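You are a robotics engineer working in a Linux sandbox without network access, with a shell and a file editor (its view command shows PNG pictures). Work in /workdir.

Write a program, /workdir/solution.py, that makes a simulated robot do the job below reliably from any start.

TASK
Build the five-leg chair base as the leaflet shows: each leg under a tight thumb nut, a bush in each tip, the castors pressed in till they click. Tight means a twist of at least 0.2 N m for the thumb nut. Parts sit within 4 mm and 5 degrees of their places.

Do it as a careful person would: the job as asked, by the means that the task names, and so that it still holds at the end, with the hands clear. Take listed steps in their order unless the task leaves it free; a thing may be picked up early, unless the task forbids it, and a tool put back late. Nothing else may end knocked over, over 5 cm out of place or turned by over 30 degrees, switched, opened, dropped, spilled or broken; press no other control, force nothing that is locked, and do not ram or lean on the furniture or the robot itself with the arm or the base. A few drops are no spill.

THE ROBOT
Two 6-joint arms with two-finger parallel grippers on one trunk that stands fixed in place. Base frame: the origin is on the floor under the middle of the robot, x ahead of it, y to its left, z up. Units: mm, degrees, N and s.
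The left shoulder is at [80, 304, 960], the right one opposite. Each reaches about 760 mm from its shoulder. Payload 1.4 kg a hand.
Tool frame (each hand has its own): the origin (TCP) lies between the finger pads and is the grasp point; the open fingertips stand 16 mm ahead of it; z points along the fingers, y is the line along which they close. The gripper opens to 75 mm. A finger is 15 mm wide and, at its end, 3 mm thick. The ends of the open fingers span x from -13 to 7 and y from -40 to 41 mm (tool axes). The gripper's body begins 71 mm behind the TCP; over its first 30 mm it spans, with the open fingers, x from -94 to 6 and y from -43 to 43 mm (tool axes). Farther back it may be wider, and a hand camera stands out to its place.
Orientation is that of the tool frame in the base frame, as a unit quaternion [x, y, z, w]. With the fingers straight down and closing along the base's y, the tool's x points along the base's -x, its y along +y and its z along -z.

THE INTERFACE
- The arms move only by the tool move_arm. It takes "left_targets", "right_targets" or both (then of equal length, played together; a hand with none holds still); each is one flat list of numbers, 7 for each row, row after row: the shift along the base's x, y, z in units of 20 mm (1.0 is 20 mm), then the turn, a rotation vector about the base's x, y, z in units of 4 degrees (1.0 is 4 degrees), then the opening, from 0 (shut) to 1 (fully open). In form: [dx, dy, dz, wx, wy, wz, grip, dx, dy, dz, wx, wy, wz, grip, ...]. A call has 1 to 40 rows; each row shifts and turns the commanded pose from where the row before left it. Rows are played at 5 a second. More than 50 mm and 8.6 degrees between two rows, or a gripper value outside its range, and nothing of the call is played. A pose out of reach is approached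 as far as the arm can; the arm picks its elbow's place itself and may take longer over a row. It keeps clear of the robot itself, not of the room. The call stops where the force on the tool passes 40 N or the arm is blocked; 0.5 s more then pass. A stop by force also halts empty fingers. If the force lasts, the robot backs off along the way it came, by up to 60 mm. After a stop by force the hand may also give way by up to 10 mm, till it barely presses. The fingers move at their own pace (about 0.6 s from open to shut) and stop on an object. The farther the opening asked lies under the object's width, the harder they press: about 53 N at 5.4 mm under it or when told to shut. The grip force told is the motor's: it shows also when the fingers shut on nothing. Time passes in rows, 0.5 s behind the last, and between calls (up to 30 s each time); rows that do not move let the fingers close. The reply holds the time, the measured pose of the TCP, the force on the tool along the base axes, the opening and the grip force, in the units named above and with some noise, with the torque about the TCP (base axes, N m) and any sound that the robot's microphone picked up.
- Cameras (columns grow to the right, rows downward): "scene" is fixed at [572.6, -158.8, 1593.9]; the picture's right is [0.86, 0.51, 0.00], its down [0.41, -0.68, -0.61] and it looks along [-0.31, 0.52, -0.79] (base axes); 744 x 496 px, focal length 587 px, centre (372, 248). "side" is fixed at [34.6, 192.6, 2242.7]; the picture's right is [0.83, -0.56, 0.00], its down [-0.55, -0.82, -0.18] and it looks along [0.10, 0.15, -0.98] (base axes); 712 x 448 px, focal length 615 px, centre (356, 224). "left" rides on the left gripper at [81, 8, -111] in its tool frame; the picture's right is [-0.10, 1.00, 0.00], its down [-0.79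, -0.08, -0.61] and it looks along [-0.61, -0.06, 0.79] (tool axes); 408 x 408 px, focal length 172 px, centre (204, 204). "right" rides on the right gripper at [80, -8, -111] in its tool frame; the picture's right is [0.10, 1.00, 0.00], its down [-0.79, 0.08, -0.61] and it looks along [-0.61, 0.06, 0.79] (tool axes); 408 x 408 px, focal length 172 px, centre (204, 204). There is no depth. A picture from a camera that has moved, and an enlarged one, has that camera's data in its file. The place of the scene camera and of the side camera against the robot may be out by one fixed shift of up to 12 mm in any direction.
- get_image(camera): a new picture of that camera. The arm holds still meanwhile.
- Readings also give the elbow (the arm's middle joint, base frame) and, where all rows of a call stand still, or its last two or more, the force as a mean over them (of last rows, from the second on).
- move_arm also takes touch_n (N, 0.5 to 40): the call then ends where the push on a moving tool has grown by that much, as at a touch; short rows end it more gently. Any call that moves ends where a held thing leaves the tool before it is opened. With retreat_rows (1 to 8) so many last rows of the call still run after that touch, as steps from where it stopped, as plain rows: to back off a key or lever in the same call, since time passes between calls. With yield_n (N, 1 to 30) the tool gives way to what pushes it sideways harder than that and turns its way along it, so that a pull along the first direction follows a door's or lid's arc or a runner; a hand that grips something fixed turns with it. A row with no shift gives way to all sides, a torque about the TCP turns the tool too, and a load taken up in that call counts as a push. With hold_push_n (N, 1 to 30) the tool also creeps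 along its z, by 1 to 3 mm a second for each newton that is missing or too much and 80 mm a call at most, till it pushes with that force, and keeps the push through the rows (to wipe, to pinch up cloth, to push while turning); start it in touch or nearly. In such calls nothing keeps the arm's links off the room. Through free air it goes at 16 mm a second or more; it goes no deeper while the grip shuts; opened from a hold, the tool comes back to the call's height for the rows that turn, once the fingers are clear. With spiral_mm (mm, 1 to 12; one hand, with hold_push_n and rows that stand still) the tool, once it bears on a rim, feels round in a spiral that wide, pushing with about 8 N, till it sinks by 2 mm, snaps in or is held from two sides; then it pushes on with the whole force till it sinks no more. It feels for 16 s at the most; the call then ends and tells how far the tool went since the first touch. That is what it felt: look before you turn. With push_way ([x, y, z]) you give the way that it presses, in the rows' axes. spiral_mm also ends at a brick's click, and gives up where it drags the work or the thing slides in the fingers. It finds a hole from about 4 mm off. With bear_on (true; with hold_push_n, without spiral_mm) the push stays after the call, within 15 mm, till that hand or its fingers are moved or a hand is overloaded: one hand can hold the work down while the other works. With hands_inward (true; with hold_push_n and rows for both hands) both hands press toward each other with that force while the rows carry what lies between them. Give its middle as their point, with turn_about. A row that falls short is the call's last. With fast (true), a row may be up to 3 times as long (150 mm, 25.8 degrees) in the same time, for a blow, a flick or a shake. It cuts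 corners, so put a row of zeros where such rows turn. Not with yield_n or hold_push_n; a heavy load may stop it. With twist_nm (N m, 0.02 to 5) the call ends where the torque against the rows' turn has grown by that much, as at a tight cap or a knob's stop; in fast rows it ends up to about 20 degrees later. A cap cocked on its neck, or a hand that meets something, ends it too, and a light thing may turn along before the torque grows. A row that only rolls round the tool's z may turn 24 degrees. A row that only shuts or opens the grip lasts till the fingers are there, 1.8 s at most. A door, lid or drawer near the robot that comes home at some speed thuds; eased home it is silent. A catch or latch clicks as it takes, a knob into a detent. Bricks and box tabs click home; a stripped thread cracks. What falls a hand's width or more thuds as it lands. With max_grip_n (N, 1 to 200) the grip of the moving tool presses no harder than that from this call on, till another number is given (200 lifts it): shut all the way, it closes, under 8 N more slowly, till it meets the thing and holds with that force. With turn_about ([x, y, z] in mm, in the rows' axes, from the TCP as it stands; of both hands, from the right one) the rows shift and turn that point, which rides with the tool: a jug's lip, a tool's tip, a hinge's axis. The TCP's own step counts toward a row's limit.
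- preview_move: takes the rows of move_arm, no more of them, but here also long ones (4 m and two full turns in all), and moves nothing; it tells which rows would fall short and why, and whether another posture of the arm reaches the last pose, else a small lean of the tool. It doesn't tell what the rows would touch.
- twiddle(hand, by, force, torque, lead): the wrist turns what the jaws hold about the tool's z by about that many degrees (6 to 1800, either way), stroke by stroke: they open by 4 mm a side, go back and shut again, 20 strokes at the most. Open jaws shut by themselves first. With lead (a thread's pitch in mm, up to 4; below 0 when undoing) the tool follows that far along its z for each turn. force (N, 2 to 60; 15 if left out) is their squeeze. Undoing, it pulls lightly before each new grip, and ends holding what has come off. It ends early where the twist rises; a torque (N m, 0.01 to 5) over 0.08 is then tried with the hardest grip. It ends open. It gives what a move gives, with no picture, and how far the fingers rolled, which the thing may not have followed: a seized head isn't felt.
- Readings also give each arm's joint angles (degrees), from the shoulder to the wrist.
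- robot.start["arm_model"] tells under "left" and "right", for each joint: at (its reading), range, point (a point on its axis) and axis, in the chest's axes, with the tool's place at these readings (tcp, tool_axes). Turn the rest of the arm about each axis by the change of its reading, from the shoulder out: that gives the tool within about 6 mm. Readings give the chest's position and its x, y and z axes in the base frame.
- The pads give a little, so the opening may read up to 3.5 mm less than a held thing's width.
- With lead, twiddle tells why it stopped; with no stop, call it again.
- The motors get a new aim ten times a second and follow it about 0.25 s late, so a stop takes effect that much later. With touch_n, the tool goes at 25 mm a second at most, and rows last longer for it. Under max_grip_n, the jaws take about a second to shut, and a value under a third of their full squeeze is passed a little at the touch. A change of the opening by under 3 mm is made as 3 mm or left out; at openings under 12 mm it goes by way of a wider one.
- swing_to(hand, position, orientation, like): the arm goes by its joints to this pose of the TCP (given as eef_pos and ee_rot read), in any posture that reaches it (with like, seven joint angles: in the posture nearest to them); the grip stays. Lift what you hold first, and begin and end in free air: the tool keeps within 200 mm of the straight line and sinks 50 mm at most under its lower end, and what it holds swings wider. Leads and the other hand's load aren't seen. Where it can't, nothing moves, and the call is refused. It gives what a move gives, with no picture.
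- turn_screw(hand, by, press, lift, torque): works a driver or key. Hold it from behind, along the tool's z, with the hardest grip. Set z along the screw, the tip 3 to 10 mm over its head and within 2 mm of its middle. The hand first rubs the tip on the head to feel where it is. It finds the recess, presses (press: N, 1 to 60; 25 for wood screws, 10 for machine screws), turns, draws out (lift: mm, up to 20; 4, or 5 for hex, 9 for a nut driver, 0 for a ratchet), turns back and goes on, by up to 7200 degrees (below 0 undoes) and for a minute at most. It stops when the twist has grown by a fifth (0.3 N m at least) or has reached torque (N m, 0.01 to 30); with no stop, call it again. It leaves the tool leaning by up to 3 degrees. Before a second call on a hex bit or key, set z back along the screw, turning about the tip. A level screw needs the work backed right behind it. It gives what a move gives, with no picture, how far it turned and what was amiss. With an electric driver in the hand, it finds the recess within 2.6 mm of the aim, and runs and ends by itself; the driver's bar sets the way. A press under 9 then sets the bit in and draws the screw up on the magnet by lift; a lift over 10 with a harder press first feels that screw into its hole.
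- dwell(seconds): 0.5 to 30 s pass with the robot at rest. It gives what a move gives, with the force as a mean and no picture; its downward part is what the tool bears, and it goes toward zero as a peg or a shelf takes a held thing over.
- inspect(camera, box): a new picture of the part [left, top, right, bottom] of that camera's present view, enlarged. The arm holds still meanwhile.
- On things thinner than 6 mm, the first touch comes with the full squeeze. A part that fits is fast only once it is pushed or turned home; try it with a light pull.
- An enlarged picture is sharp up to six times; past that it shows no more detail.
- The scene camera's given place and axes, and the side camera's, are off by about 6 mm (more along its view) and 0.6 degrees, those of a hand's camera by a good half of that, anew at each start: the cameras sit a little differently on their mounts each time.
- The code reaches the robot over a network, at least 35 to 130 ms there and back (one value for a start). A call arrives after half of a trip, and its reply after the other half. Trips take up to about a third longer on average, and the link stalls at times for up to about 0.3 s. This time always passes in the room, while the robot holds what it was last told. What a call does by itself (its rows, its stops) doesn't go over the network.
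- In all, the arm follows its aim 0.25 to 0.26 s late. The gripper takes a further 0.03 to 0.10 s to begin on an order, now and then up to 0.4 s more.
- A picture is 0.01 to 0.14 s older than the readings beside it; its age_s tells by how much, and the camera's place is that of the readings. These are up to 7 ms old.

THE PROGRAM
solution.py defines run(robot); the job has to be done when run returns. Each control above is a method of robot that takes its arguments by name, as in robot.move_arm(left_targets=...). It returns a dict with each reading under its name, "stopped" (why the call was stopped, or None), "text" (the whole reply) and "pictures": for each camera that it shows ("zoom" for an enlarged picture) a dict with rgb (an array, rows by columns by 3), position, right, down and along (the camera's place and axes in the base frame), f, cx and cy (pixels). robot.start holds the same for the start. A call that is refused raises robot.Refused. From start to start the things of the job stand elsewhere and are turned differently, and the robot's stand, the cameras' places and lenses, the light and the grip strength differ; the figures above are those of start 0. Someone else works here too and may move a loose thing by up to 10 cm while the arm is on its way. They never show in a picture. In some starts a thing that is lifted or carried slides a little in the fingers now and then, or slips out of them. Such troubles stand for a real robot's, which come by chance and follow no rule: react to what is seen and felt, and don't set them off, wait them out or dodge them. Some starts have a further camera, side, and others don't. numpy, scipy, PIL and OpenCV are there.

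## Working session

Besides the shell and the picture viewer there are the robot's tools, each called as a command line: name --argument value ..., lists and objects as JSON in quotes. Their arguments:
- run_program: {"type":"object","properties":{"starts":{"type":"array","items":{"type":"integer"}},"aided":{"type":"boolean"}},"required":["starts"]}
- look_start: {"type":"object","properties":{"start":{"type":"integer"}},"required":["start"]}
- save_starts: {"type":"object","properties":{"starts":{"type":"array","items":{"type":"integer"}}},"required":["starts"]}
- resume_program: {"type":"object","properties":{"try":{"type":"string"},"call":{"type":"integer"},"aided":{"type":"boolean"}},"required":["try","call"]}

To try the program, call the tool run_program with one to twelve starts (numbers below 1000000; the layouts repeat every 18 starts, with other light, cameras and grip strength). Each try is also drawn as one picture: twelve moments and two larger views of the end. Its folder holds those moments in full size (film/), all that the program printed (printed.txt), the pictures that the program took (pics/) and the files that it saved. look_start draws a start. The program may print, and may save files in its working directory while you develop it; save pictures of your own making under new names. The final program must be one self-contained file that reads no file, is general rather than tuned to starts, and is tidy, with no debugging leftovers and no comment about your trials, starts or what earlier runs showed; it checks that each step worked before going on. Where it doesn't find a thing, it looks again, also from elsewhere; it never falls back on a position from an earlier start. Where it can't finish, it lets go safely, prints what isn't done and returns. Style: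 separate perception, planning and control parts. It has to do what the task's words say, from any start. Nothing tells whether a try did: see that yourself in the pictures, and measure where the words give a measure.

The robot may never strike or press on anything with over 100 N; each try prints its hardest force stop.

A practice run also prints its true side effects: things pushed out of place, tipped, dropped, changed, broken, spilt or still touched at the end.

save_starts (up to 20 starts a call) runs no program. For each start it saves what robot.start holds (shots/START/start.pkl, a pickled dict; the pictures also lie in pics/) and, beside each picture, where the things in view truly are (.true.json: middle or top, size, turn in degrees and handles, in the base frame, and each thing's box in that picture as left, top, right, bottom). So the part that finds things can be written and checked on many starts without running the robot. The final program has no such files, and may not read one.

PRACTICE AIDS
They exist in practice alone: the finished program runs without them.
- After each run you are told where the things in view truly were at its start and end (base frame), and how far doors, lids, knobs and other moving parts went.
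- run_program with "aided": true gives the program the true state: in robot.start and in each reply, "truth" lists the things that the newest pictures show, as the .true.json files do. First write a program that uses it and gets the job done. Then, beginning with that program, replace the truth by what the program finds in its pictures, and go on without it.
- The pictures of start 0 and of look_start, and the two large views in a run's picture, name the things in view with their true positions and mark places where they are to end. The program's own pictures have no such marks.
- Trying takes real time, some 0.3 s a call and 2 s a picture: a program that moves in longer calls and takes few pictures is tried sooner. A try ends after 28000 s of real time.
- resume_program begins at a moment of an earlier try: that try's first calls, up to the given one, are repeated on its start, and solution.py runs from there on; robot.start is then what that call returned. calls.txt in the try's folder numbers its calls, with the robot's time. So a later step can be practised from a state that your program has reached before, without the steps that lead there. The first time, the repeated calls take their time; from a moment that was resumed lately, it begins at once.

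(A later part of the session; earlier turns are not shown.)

run_program --starts '[0,2,3,6,7,8,10,13,14,16,17]' --aided true

```text
start 0: the program ran to its end; ended at 112 s after 77 calls; force stops 0; side effects: none; picture: runs/027_start0/film.png
truly, at the start (base frame, mm): base hub middle [241.0, 523.0, 779.0], turned -45.0 degrees; base leg middle [-105.0, 664.0, 760.0], turned -45.0 degrees; castor bush middle [343.0, 187.0, 760.0], turned -45.0 degrees; base leg middle [-74.0, 743.0, 760.0], turned -40.0 degrees; castor bush middle [467.0, 316.0, 760.0], turned -121.0 degrees; base leg middle [-15.0, 755.0, 760.0], turned -45.0 degrees; castor bush middle [441.0, 258.0, 760.0], turned -156.0 degrees; base leg middle [30.0, 800.0, 760.0], turned -45.0 degrees; castor bush middle [555.0, 477.0, 760.0], turned 115.0 degrees; base leg middle [76.0, 845.0, 760.0], turned -45.0 degrees; castor bush middle [462.0, 378.0, 760.0], turned 104.0 degrees; thumb nut middle [301.0, 230.0, 757.0], turned -45.0 degrees; braked castor middle [383.0, 83.0, 773.0], turned 125.0 degrees; thumb nut middle [354.0, 283.0, 757.0], turned -45.0 degrees; braked castor middle [457.0, 202.0, 788.0], turned 45.0 degrees; thumb nut middle [408.0, 337.0, 757.0], turned -45.0 degrees
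truly, at the end (base frame, mm): base hub middle [241.0, 523.0, 779.0], turned -45.0 degrees; base leg middle [-105.0, 664.0, 760.0], turned -45.0 degrees; castor bush middle [343.0, 187.0, 760.0], turned -45.0 degrees; base leg middle [-74.0, 743.0, 760.0], turned -40.0 degrees; castor bush middle [467.0, 316.0, 760.0], turned -121.0 degrees; base leg middle [-15.0, 755.0, 760.0], turned -45.0 degrees; castor bush middle [441.0, 258.0, 760.0], turned -156.0 degrees; base leg middle [30.0, 800.0, 760.0], turned -45.0 degrees; castor bush middle [555.0, 477.0, 760.0], turned 115.0 degrees; base leg middle [76.0, 845.0, 760.0], turned -45.0 degrees; castor bush middle [462.0, 378.0, 760.0], turned 104.0 degrees; thumb nut middle [301.0, 230.0, 757.0], turned -45.0 degrees; braked castor middle [383.0, 83.0, 773.0], turned 125.0 degrees; thumb nut middle [354.0, 283.0, 757.0], turned -45.0 degrees; braked castor middle [457.0, 202.0, 788.0], turned 45.0 degrees; thumb nut middle [408.0, 337.0, 757.0], turned -45.0 degrees

start 2: the program ran to its end; ended at 139 s after 84 calls; force stops 0; side effects: none; picture: runs/027_start2/film.png
truly, at the start (base frame, mm): base hub middle [490.0, 200.0, 779.0], turned -90.0 degrees; base leg middle [345.0, 544.0, 760.0], turned -90.0 degrees; castor bush middle [303.0, -97.0, 760.0], turned -64.0 degrees; base leg middle [409.0, 544.0, 760.0], turned -90.0 degrees; castor bush middle [442.0, -122.0, 760.0], turned 122.0 degrees; base leg middle [473.0, 544.0, 760.0], turned -90.0 degrees; castor bush middle [483.0, -99.0, 760.0], turned -1.0 degrees; base leg middle [537.0, 544.0, 760.0], turned -90.0 degrees; castor bush middle [721.0, -126.0, 751.0], turned -5.0 degrees; base leg middle [619.0, 524.0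, 760.0], turned -79.0 degrees; castor bush middle [659.0, -113.0, 760.0], turned 157.0 degrees; thumb nut middle [343.0, -41.0, 757.0], turned 128.0 degrees; braked castor middle [263.0, -369.0, 762.0], turned 173.0 degrees; thumb nut middle [408.0, -38.0, 757.0], turned -60.0 degrees; braked castor middle [416.0, -180.0, 788.0], turned 0.0 degrees; thumb nut middle [502.0, -26.0, 757.0], turned -1.0 degrees
truly, at the end (base frame, mm): base hub middle [490.0, 200.0, 779.0], turned -90.0 degrees; base leg middle [345.0, 544.0, 760.0], turned -90.0 degrees; castor bush middle [303.0, -97.0, 760.0], turned -64.0 degrees; base leg middle [409.0, 544.0, 760.0], turned -90.0 degrees; castor bush middle [442.0, -122.0, 760.0], turned 122.0 degrees; base leg middle [473.0, 544.0, 760.0], turned -90.0 degrees; castor bush middle [483.0, -99.0, 760.0], turned -1.0 degrees; base leg middle [537.0, 544.0, 760.0], turned -90.0 degrees; castor bush middle [721.0, -126.0, 751.0], turned -5.0 degrees; base leg middle [619.0, 524.0, 760.0], turned -79.0 degrees; castor bush middle [659.0, -113.0, 760.0], turned 157.0 degrees; thumb nut middle [343.0, -41.0, 757.0], turned 128.0 degrees; braked castor middle [263.0, -369.0, 762.0], turned 173.0 degrees; thumb nut middle [408.0, -38.0, 757.0], turned -60.0 degrees; braked castor middle [416.0, -180.0, 788.0], turned 0.0 degrees; thumb nut middle [502.0, -26.0, 757.0], turned -1.0 degrees

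start 3: the program ran to its end; ended at 135 s after 83 calls; force stops 0; side effects: none; picture: runs/027_start3/film.png
truly, at the start (base frame, mm): base hub middle [490.0, 200.0, 779.0], turned -90.0 degrees; base leg middle [345.0, 544.0, 760.0], turned -90.0 degrees; castor bush middle [325.0, -110.0, 760.0], turned -90.0 degrees; base leg middle [409.0, 544.0, 760.0], turned -90.0 degrees; castor bush middle [401.0, -110.0, 760.0], turned -90.0 degrees; base leg middle [473.0, 544.0, 760.0], turned -90.0 degrees; castor bush middle [465.0, -94.0, 760.0], turned 167.0 degrees; base leg middle [537.0, 544.0, 760.0], turned -90.0 degrees; castor bush middle [672.0, -89.0, 760.0], turned 146.0 degrees; base leg middle [601.0, 544.0, 760.0], turned -90.0 degrees; castor bush middle [756.0, -71.0, 751.0], turned -50.0 degrees; thumb nut middle [345.0, -52.0, 757.0], turned 162.0 degrees; braked castor middle [364.0, -258.0, 765.0], turned 160.0 degrees; thumb nut middle [403.0, -30.0, 757.0], turned 166.0 degrees; braked castor middle [416.0, -180.0, 788.0], turned 0.0 degrees; thumb nut middle [477.0, -50.0, 757.0], turned -90.0 degrees
truly, at the end (base frame, mm): base hub middle [490.0, 200.0, 779.0], turned -90.0 degrees; base leg middle [345.0, 544.0, 760.0], turned -90.0 degrees; castor bush middle [325.0, -110.0, 760.0], turned -90.0 degrees; base leg middle [409.0, 544.0, 760.0], turned -90.0 degrees; castor bush middle [401.0, -110.0, 760.0], turned -90.0 degrees; base leg middle [473.0, 544.0, 760.0], turned -90.0 degrees; castor bush middle [465.0, -94.0, 760.0], turned 167.0 degrees; base leg middle [537.0, 544.0, 760.0], turned -90.0 degrees; castor bush middle [672.0, -89.0, 760.0], turned 146.0 degrees; base leg middle [601.0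, 544.0, 760.0], turned -90.0 degrees; castor bush middle [756.0, -71.0, 751.0], turned -50.0 degrees; thumb nut middle [345.0, -52.0, 757.0], turned 162.0 degrees; braked castor middle [364.0, -258.0, 765.0], turned 160.0 degrees; thumb nut middle [403.0, -30.0, 757.0], turned 166.0 degrees; braked castor middle [416.0, -180.0, 788.0], turned 0.0 degrees; thumb nut middle [477.0, -50.0, 757.0], turned -90.0 degrees

start 6: the program ran to its end; ended at 140 s after 84 calls; force stops 0; side effects: none; picture: runs/027_start6/film.png
truly, at the start (base frame, mm): base hub middle [490.0, 250.0, 779.0], turned -90.0 degrees; base leg middle [345.0, 594.0, 760.0], turned -90.0 degrees; castor bush middle [325.0, -60.0, 760.0], turned -90.0 degrees; base leg middle [409.0, 594.0, 760.0], turned -90.0 degrees; castor bush middle [660.0, -149.0, 760.0], turned 172.0 degrees; base leg middle [473.0, 594.0, 760.0], turned -90.0 degrees; castor bush middle [429.0, -74.0, 760.0], turned 45.0 degrees; base leg middle [537.0, 594.0, 760.0], turned -90.0 degrees; castor bush middle [553.0, -60.0, 760.0], turned -90.0 degrees; base leg middle [601.0, 594.0, 760.0], turned -90.0 degrees; castor bush middle [511.0, -72.0, 760.0], turned -23.0 degrees; thumb nut middle [325.0, 0.0, 757.0], turned -90.0 degrees; braked castor middle [296.0, -175.0, 773.0], turned 5.0 degrees; thumb nut middle [411.0, 16.0, 757.0], turned -17.0 degrees; braked castor middle [416.0, -130.0, 788.0], turned 0.0 degrees; thumb nut middle [462.0, 4.0, 757.0], turned 40.0 degrees
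truly, at the end (base frame, mm): base hub middle [490.0, 250.0, 779.0], turned -90.0 degrees; base leg middle [345.0, 594.0, 760.0], turned -90.0 degrees; castor bush middle [325.0, -60.0, 760.0], turned -90.0 degrees; base leg middle [409.0, 594.0, 760.0], turned -90.0 degrees; castor bush middle [660.0, -149.0, 760.0], turned 172.0 degrees; base leg middle [473.0, 594.0, 760.0], turned -90.0 degrees; castor bush middle [429.0, -74.0, 760.0], turned 45.0 degrees; base leg middle [537.0, 594.0, 760.0], turned -90.0 degrees; castor bush middle [553.0, -60.0, 760.0], turned -90.0 degrees; base leg middle [601.0, 594.0, 760.0], turned -90.0 degrees; castor bush middle [511.0, -72.0, 760.0], turned -23.0 degrees; thumb nut middle [325.0, 0.0, 757.0], turned -90.0 degrees; braked castor middle [296.0, -175.0, 773.0], turned 5.0 degrees; thumb nut middle [411.0, 16.0, 757.0], turned -17.0 degrees; braked castor middle [416.0, -130.0, 788.0], turned 0.0 degrees; thumb nut middle [462.0, 4.0, 757.0], turned 40.0 degrees

start 7: the program ran to its end; ended at 136 s after 84 calls; force stops 0; side effects: none; picture: runs/027_start7/film.png
truly, at the start (base frame, mm): base hub middle [490.0, 250.0, 779.0], turned -90.0 degrees; base leg middle [345.0, 594.0, 760.0], turned -90.0 degrees; castor bush middle [340.0, -55.0, 760.0], turned -65.0 degrees; base leg middle [409.0, 594.0, 760.0], turned -90.0 degrees; castor bush middle [401.0, -60.0, 760.0], turned -90.0 degrees; base leg middle [473.0, 594.0, 760.0], turned -90.0 degrees; castor bush middle [451.0, -75.0, 760.0], turned 129.0 degrees; base leg middle [537.0, 594.0, 760.0], turned -90.0 degrees; castor bush middle [568.0, -22.0, 760.0], turned -6.0 degrees; base leg middle [601.0, 594.0, 760.0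], turned -90.0 degrees; castor bush middle [745.0, -28.0, 751.0], turned 8.0 degrees; thumb nut middle [325.0, 0.0, 757.0], turned -90.0 degrees; braked castor middle [326.0, -199.0, 772.0], turned 139.0 degrees; thumb nut middle [408.0, -15.0, 757.0], turned 179.0 degrees; braked castor middle [416.0, -130.0, 788.0], turned 0.0 degrees; thumb nut middle [490.0, -16.0, 757.0], turned -132.0 degrees
truly, at the end (base frame, mm): base hub middle [490.0, 250.0, 779.0], turned -90.0 degrees; base leg middle [345.0, 594.0, 760.0], turned -90.0 degrees; castor bush middle [340.0, -55.0, 760.0], turned -65.0 degrees; base leg middle [409.0, 594.0, 760.0], turned -90.0 degrees; castor bush middle [401.0, -60.0, 760.0], turned -90.0 degrees; base leg middle [473.0, 594.0, 760.0], turned -90.0 degrees; castor bush middle [451.0, -75.0, 760.0], turned 129.0 degrees; base leg middle [537.0, 594.0, 760.0], turned -90.0 degrees; castor bush middle [568.0, -22.0, 760.0], turned -6.0 degrees; base leg middle [601.0, 594.0, 760.0], turned -90.0 degrees; castor bush middle [745.0, -28.0, 751.0], turned 8.0 degrees; thumb nut middle [325.0, 0.0, 757.0], turned -90.0 degrees; braked castor middle [326.0, -199.0, 772.0], turned 139.0 degrees; thumb nut middle [408.0, -15.0, 757.0], turned 179.0 degrees; braked castor middle [416.0, -130.0, 788.0], turned 0.0 degrees; thumb nut middle [490.0, -16.0, 757.0], turned -132.0 degrees

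start 8: the program ran to its end; ended at 135 s after 84 calls; force stops 0; side effects: none; picture: runs/027_start8/film.png
truly, at the start (base frame, mm): base hub middle [490.0, 200.0, 779.0], turned -90.0 degrees; base leg middle [408.0, 427.0, 760.0], turned -1.0 degrees; castor bush middle [306.0, -81.0, 760.0], turned -18.0 degrees; base leg middle [349.0, 530.0, 760.0], turned 40.0 degrees; castor bush middle [367.0, -85.0, 760.0], turned 49.0 degrees; base leg middle [473.0, 544.0, 760.0], turned -90.0 degrees; castor bush middle [477.0, -109.0, 760.0], turned -99.0 degrees; base leg middle [537.0, 544.0, 760.0], turned -90.0 degrees; castor bush middle [719.0, -149.0, 750.0], turned -73.0 degrees; base leg middle [618.0, 568.0, 760.0], turned 78.0 degrees; castor bush middle [684.0, -40.0, 760.0], turned 95.0 degrees; thumb nut middle [294.0, -38.0, 757.0], turned 144.0 degrees; braked castor middle [270.0, -132.0, 760.0], turned 86.0 degrees; thumb nut middle [426.0, -40.0, 757.0], turned -52.0 degrees; braked castor middle [414.0, -178.0, 788.0], turned 10.0 degrees; thumb nut middle [489.0, -42.0, 757.0], turned 14.0 degrees
truly, at the end (base frame, mm): base hub middle [490.0, 200.0, 779.0], turned -90.0 degrees; base leg middle [408.0, 427.0, 760.0], turned -1.0 degrees; castor bush middle [306.0, -81.0, 760.0], turned -18.0 degrees; base leg middle [349.0, 530.0, 760.0], turned 40.0 degrees; castor bush middle [367.0, -85.0, 760.0], turned 49.0 degrees; base leg middle [473.0, 544.0, 760.0], turned -90.0 degrees; castor bush middle [477.0, -109.0, 760.0], turned -99.0 degrees; base leg middle [537.0, 544.0, 760.0], turned -90.0 degrees; castor bush middle [719.0, -149.0, 750.0], turned -73.0 degrees; base leg middle [618.0, 568.0,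 760.0], turned 78.0 degrees; castor bush middle [684.0, -40.0, 760.0], turned 95.0 degrees; thumb nut middle [294.0, -38.0, 757.0], turned 144.0 degrees; braked castor middle [270.0, -132.0, 760.0], turned 86.0 degrees; thumb nut middle [426.0, -40.0, 757.0], turned -52.0 degrees; braked castor middle [414.0, -178.0, 788.0], turned 10.0 degrees; thumb nut middle [489.0, -42.0, 757.0], turned 14.0 degrees

start 10: the program ran to its end; ended at 139 s after 84 calls; force stops 0; side effects: none; picture: runs/027_start10/film.png
truly, at the start (base frame, mm): base hub middle [490.0, 250.0, 779.0], turned -90.0 degrees; base leg middle [345.0, 594.0, 760.0], turned -90.0 degrees; castor bush middle [349.0, -53.0, 760.0], turned -78.0 degrees; base leg middle [409.0, 594.0, 760.0], turned -90.0 degrees; castor bush middle [409.0, -80.0, 760.0], turned 124.0 degrees; base leg middle [473.0, 594.0, 760.0], turned -90.0 degrees; castor bush middle [477.0, -60.0, 760.0], turned -90.0 degrees; base leg middle [537.0, 594.0, 760.0], turned -90.0 degrees; castor bush middle [528.0, -60.0, 760.0], turned -61.0 degrees; base leg middle [595.0, 621.0, 760.0], turned -92.0 degrees; castor bush middle [759.0, -92.0, 751.0], turned -40.0 degrees; thumb nut middle [325.0, 0.0, 757.0], turned -90.0 degrees; braked castor middle [461.0, -210.0, 770.0], turned 64.0 degrees; thumb nut middle [376.0, 6.0, 757.0], turned -55.0 degrees; braked castor middle [416.0, -130.0, 788.0], turned 0.0 degrees; thumb nut middle [455.0, -13.0, 757.0], turned -31.0 degrees
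truly, at the end (base frame, mm): base hub middle [490.0, 250.0, 779.0], turned -90.0 degrees; base leg middle [345.0, 594.0, 760.0], turned -90.0 degrees; castor bush middle [349.0, -53.0, 760.0], turned -78.0 degrees; base leg middle [409.0, 594.0, 760.0], turned -90.0 degrees; castor bush middle [409.0, -80.0, 760.0], turned 124.0 degrees; base leg middle [473.0, 594.0, 760.0], turned -90.0 degrees; castor bush middle [477.0, -60.0, 760.0], turned -90.0 degrees; base leg middle [537.0, 594.0, 760.0], turned -90.0 degrees; castor bush middle [528.0, -60.0, 760.0], turned -61.0 degrees; base leg middle [595.0, 621.0, 760.0], turned -92.0 degrees; castor bush middle [759.0, -92.0, 751.0], turned -40.0 degrees; thumb nut middle [325.0, 0.0, 757.0], turned -90.0 degrees; braked castor middle [461.0, -210.0, 770.0], turned 64.0 degrees; thumb nut middle [376.0, 6.0, 757.0], turned -55.0 degrees; braked castor middle [416.0, -130.0, 788.0], turned 0.0 degrees; thumb nut middle [455.0, -13.0, 757.0], turned -31.0 degrees

start 13: the program ran to its end; ended at 133 s after 83 calls; force stops 0; side effects: none; picture: runs/027_start13/film.png
truly, at the start (base frame, mm): base hub middle [490.0, 200.0, 779.0], turned -90.0 degrees; base leg middle [345.0, 544.0, 760.0], turned -90.0 degrees; castor bush middle [325.0, -110.0, 760.0], turned -90.0 degrees; base leg middle [409.0, 544.0, 760.0], turned -90.0 degrees; castor bush middle [434.0, -86.0, 760.0], turned 12.0 degrees; base leg middle [473.0, 544.0, 760.0], turned -90.0 degrees; castor bush middle [477.0, -110.0, 760.0], turned -90.0 degrees; base leg middle [537.0, 544.0, 760.0], turned -90.0 degrees; castor bush middle [714.0, -100.0, 750.0], turned 102.0 degrees; base leg middle [601.0, 544.0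, 760.0], turned -90.0 degrees; castor bush middle [656.0, -73.0, 760.0], turned -178.0 degrees; thumb nut middle [305.0, -58.0, 757.0], turned 47.0 degrees; braked castor middle [327.0, -318.0, 762.0], turned -102.0 degrees; thumb nut middle [384.0, -39.0, 757.0], turned -130.0 degrees; braked castor middle [403.0, -158.0, 783.0], turned -106.0 degrees; thumb nut middle [505.0, -31.0, 757.0], turned 71.0 degrees
truly, at the end (base frame, mm): base hub middle [490.0, 200.0, 779.0], turned -90.0 degrees; base leg middle [345.0, 544.0, 760.0], turned -90.0 degrees; castor bush middle [325.0, -110.0, 760.0], turned -90.0 degrees; base leg middle [409.0, 544.0, 760.0], turned -90.0 degrees; castor bush middle [434.0, -86.0, 760.0], turned 12.0 degrees; base leg middle [473.0, 544.0, 760.0], turned -90.0 degrees; castor bush middle [477.0, -110.0, 760.0], turned -90.0 degrees; base leg middle [537.0, 544.0, 760.0], turned -90.0 degrees; castor bush middle [714.0, -100.0, 750.0], turned 102.0 degrees; base leg middle [601.0, 544.0, 760.0], turned -90.0 degrees; castor bush middle [656.0, -73.0, 760.0], turned -178.0 degrees; thumb nut middle [305.0, -58.0, 757.0], turned 47.0 degrees; braked castor middle [327.0, -318.0, 762.0], turned -102.0 degrees; thumb nut middle [384.0, -39.0, 757.0], turned -130.0 degrees; braked castor middle [403.0, -158.0, 783.0], turned -106.0 degrees; thumb nut middle [505.0, -31.0, 757.0], turned 71.0 degrees

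start 14: the program ran to its end; ended at 139 s after 84 calls; force stops 0; side effects: none; picture: runs/027_start14/film.png
truly, at the start (base frame, mm): base hub middle [490.0, 200.0, 779.0], turned -90.0 degrees; base leg middle [345.0, 544.0, 760.0], turned -90.0 degrees; castor bush middle [310.0, -109.0, 760.0], turned -117.0 degrees; base leg middle [409.0, 544.0, 760.0], turned -90.0 degrees; castor bush middle [377.0, -109.0, 760.0], turned 138.0 degrees; base leg middle [473.0, 544.0, 760.0], turned -90.0 degrees; castor bush middle [459.0, -123.0, 760.0], turned -113.0 degrees; base leg middle [553.0, 562.0, 760.0], turned -93.0 degrees; castor bush middle [750.0, -60.0, 751.0], turned -167.0 degrees; base leg middle [601.0, 544.0, 760.0], turned -90.0 degrees; castor bush middle [720.0, 4.0, 750.0], turned 119.0 degrees; thumb nut middle [319.0, -63.0, 757.0], turned -179.0 degrees; braked castor middle [340.0, -180.0, 788.0], turned 0.0 degrees; thumb nut middle [376.0, -60.0, 757.0], turned -33.0 degrees; braked castor middle [416.0, -180.0, 788.0], turned 0.0 degrees; thumb nut middle [444.0, -40.0, 757.0], turned -16.0 degrees
truly, at the end (base frame, mm): base hub middle [490.0, 200.0, 779.0], turned -90.0 degrees; base leg middle [345.0, 544.0, 760.0], turned -90.0 degrees; castor bush middle [310.0, -109.0, 760.0], turned -117.0 degrees; base leg middle [409.0, 544.0, 760.0], turned -90.0 degrees; castor bush middle [377.0, -109.0, 760.0], turned 138.0 degrees; base leg middle [473.0, 544.0, 760.0], turned -90.0 degrees; castor bush middle [459.0, -123.0, 760.0], turned -113.0 degrees; base leg middle [553.0, 562.0, 760.0], turned -93.0 degrees; castor bush middle [750.0, -60.0, 751.0], turned -167.0 degrees; base leg middle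 [601.0, 544.0, 760.0], turned -90.0 degrees; castor bush middle [720.0, 4.0, 750.0], turned 119.0 degrees; thumb nut middle [319.0, -63.0, 757.0], turned -179.0 degrees; braked castor middle [340.0, -180.0, 788.0], turned 0.0 degrees; thumb nut middle [376.0, -60.0, 757.0], turned -33.0 degrees; braked castor middle [416.0, -180.0, 788.0], turned 0.0 degrees; thumb nut middle [444.0, -40.0, 757.0], turned -16.0 degrees

start 16: the program ran to its end; ended at 130 s after 81 calls; force stops 0; side effects: none; picture: runs/027_start16/film.png
truly, at the start (base frame, mm): base hub middle [540.0, 150.0, 779.0], turned -90.0 degrees; base leg middle [395.0, 494.0, 760.0], turned -90.0 degrees; castor bush middle [375.0, -160.0, 760.0], turned -90.0 degrees; base leg middle [468.0, 473.0, 760.0], turned 95.0 degrees; castor bush middle [429.0, -142.0, 760.0], turned 43.0 degrees; base leg middle [523.0, 494.0, 760.0], turned -90.0 degrees; castor bush middle [530.0, -186.0, 760.0], turned 94.0 degrees; base leg middle [587.0, 494.0, 760.0], turned -90.0 degrees; castor bush middle [694.0, -83.0, 760.0], turned 91.0 degrees; base leg middle [651.0, 494.0, 760.0], turned -90.0 degrees; castor bush middle [653.0, -129.0, 760.0], turned 178.0 degrees; thumb nut middle [375.0, -100.0, 757.0], turned -90.0 degrees; braked castor middle [499.0, -370.0, 762.0], turned -131.0 degrees; thumb nut middle [437.0, -80.0, 757.0], turned 22.0 degrees; braked castor middle [466.0, -230.0, 788.0], turned 0.0 degrees; thumb nut middle [517.0, -95.0, 757.0], turned -58.0 degrees
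truly, at the end (base frame, mm): base hub middle [540.0, 150.0, 779.0], turned -90.0 degrees; base leg middle [395.0, 494.0, 760.0], turned -90.0 degrees; castor bush middle [375.0, -160.0, 760.0], turned -90.0 degrees; base leg middle [468.0, 473.0, 760.0], turned 95.0 degrees; castor bush middle [429.0, -142.0, 760.0], turned 43.0 degrees; base leg middle [523.0, 494.0, 760.0], turned -90.0 degrees; castor bush middle [530.0, -186.0, 760.0], turned 94.0 degrees; base leg middle [587.0, 494.0, 760.0], turned -90.0 degrees; castor bush middle [694.0, -83.0, 760.0], turned 91.0 degrees; base leg middle [651.0, 494.0, 760.0], turned -90.0 degrees; castor bush middle [653.0, -129.0, 760.0], turned 178.0 degrees; thumb nut middle [375.0, -100.0, 757.0], turned -90.0 degrees; braked castor middle [499.0, -370.0, 762.0], turned -131.0 degrees; thumb nut middle [437.0, -80.0, 757.0], turned 22.0 degrees; braked castor middle [466.0, -230.0, 788.0], turned 0.0 degrees; thumb nut middle [517.0, -95.0, 757.0], turned -58.0 degrees

start 17: the program ran to its end; ended at 135 s after 83 calls; force stops 0; side effects: none; picture: runs/027_start17/film.png
truly, at the start (base frame, mm): base hub middle [392.0, 252.0, 779.0], turned 3.0 degrees; base leg middle [295.0, 594.0, 760.0], turned -90.0 degrees; castor bush middle [242.0, -47.0, 760.0], turned -154.0 degrees; base leg middle [359.0, 594.0, 760.0], turned -90.0 degrees; castor bush middle [351.0, -60.0, 760.0], turned -90.0 degrees; base leg middle [415.0, 589.0, 760.0], turned 80.0 degrees; castor bush middle [439.0, -43.0, 760.0], turned 165.0 degrees; base leg middle [487.0, 594.0, 760.0], turned -90.0 degrees; castor bush middle [704.0, -16.0, 751.0], turned -106.0 degrees; base leg middle [551.0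, 594.0, 760.0], turned -90.0 degrees; castor bush middle [548.0, -55.0, 760.0], turned 107.0 degrees; thumb nut middle [288.0, -3.0, 757.0], turned -16.0 degrees; braked castor middle [296.0, -225.0, 762.0], turned -118.0 degrees; thumb nut middle [375.0, 13.0, 757.0], turned -58.0 degrees; braked castor middle [366.0, -130.0, 788.0], turned 0.0 degrees; thumb nut middle [427.0, 0.0, 757.0], turned -90.0 degrees
truly, at the end (base frame, mm): base hub middle [392.0, 252.0, 779.0], turned 3.0 degrees; base leg middle [295.0, 594.0, 760.0], turned -90.0 degrees; castor bush middle [242.0, -47.0, 760.0], turned -154.0 degrees; base leg middle [359.0, 594.0, 760.0], turned -90.0 degrees; castor bush middle [351.0, -60.0, 760.0], turned -90.0 degrees; base leg middle [415.0, 589.0, 760.0], turned 80.0 degrees; castor bush middle [439.0, -43.0, 760.0], turned 165.0 degrees; base leg middle [487.0, 594.0, 760.0], turned -90.0 degrees; castor bush middle [704.0, -16.0, 751.0], turned -106.0 degrees; base leg middle [551.0, 594.0, 760.0], turned -90.0 degrees; castor bush middle [548.0, -55.0, 760.0], turned 107.0 degrees; thumb nut middle [288.0, -3.0, 757.0], turned -16.0 degrees; braked castor middle [296.0, -225.0, 762.0], turned -118.0 degrees; thumb nut middle [375.0, 13.0, 757.0], turned -58.0 degrees; braked castor middle [366.0, -130.0, 788.0], turned 0.0 degrees; thumb nut middle [427.0, 0.0, 757.0], turned -90.0 degrees
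```

```bash
cd /workdir && ls && wc -l m/*.py *.py && ls runs | tail -20 && cat build.py
```

```text
build.py
dev.py
devrun.py
exp1.py
exp2.py
exp3.py
exp4.py
fit1.pkl
fit1.py
fit2.pkl
fit2.py
fit3.py
fit4.py
fit5.py
fit6.py
kinfit.py
last.sh
m
mont.py
pics
runs
shots
solution.py
src
start0
t1.py
t2.py
t3.py
t4.py
t5.py
t6.py
t7.py
tab.py
v
x
    16 m/00_head.py
    99 m/10_geometry.py
   388 m/20_models.py
    68 m/25_errors.py
   301 m/30_vision.py
    64 m/35_search.py
   177 m/40_parts.py
    72 m/45_scene.py
    81 m/50_space.py
   199 m/60_control.py
   161 m/70_looking.py
     5 build.py
    23 dev.py
    70 devrun.py
    16 exp1.py
    10 exp2.py
    29 exp3.py
    18 exp4.py
    44 fit1.py
    48 fit2.py
    39 fit3.py
    27 fit4.py
    19 fit5.py
    20 fit6.py
    27 kinfit.py
    11 mont.py
  1713 solution.py
    20 t1.py
    32 t2.py
    13 t3.py
    13 t4.py
     7 t5.py
     3 t6.py
    24 t7.py
    10 tab.py
  3867 total
020_start4
021_start4
022_start4
023_start4
024_start4
025_start4
026_start0
026_start1
026_start12
027_start0
027_start10
027_start13
027_start14
027_start16
027_start17
027_start2
027_start3
027_start6
027_start7
027_start8
import sys,glob,os
src=''.join(open(f).read() for f in sorted(glob.glob('/workdir/m/*.py')))
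if len(sys.argv)>1: src+='\n'+open('/workdir/devrun.py').read()+'\n'+''.join(open(f).read()+'\n' for f in sys.argv[1:])
open('/workdir/solution.py','w').write(src)
compile(src,'solution.py','exec')
```

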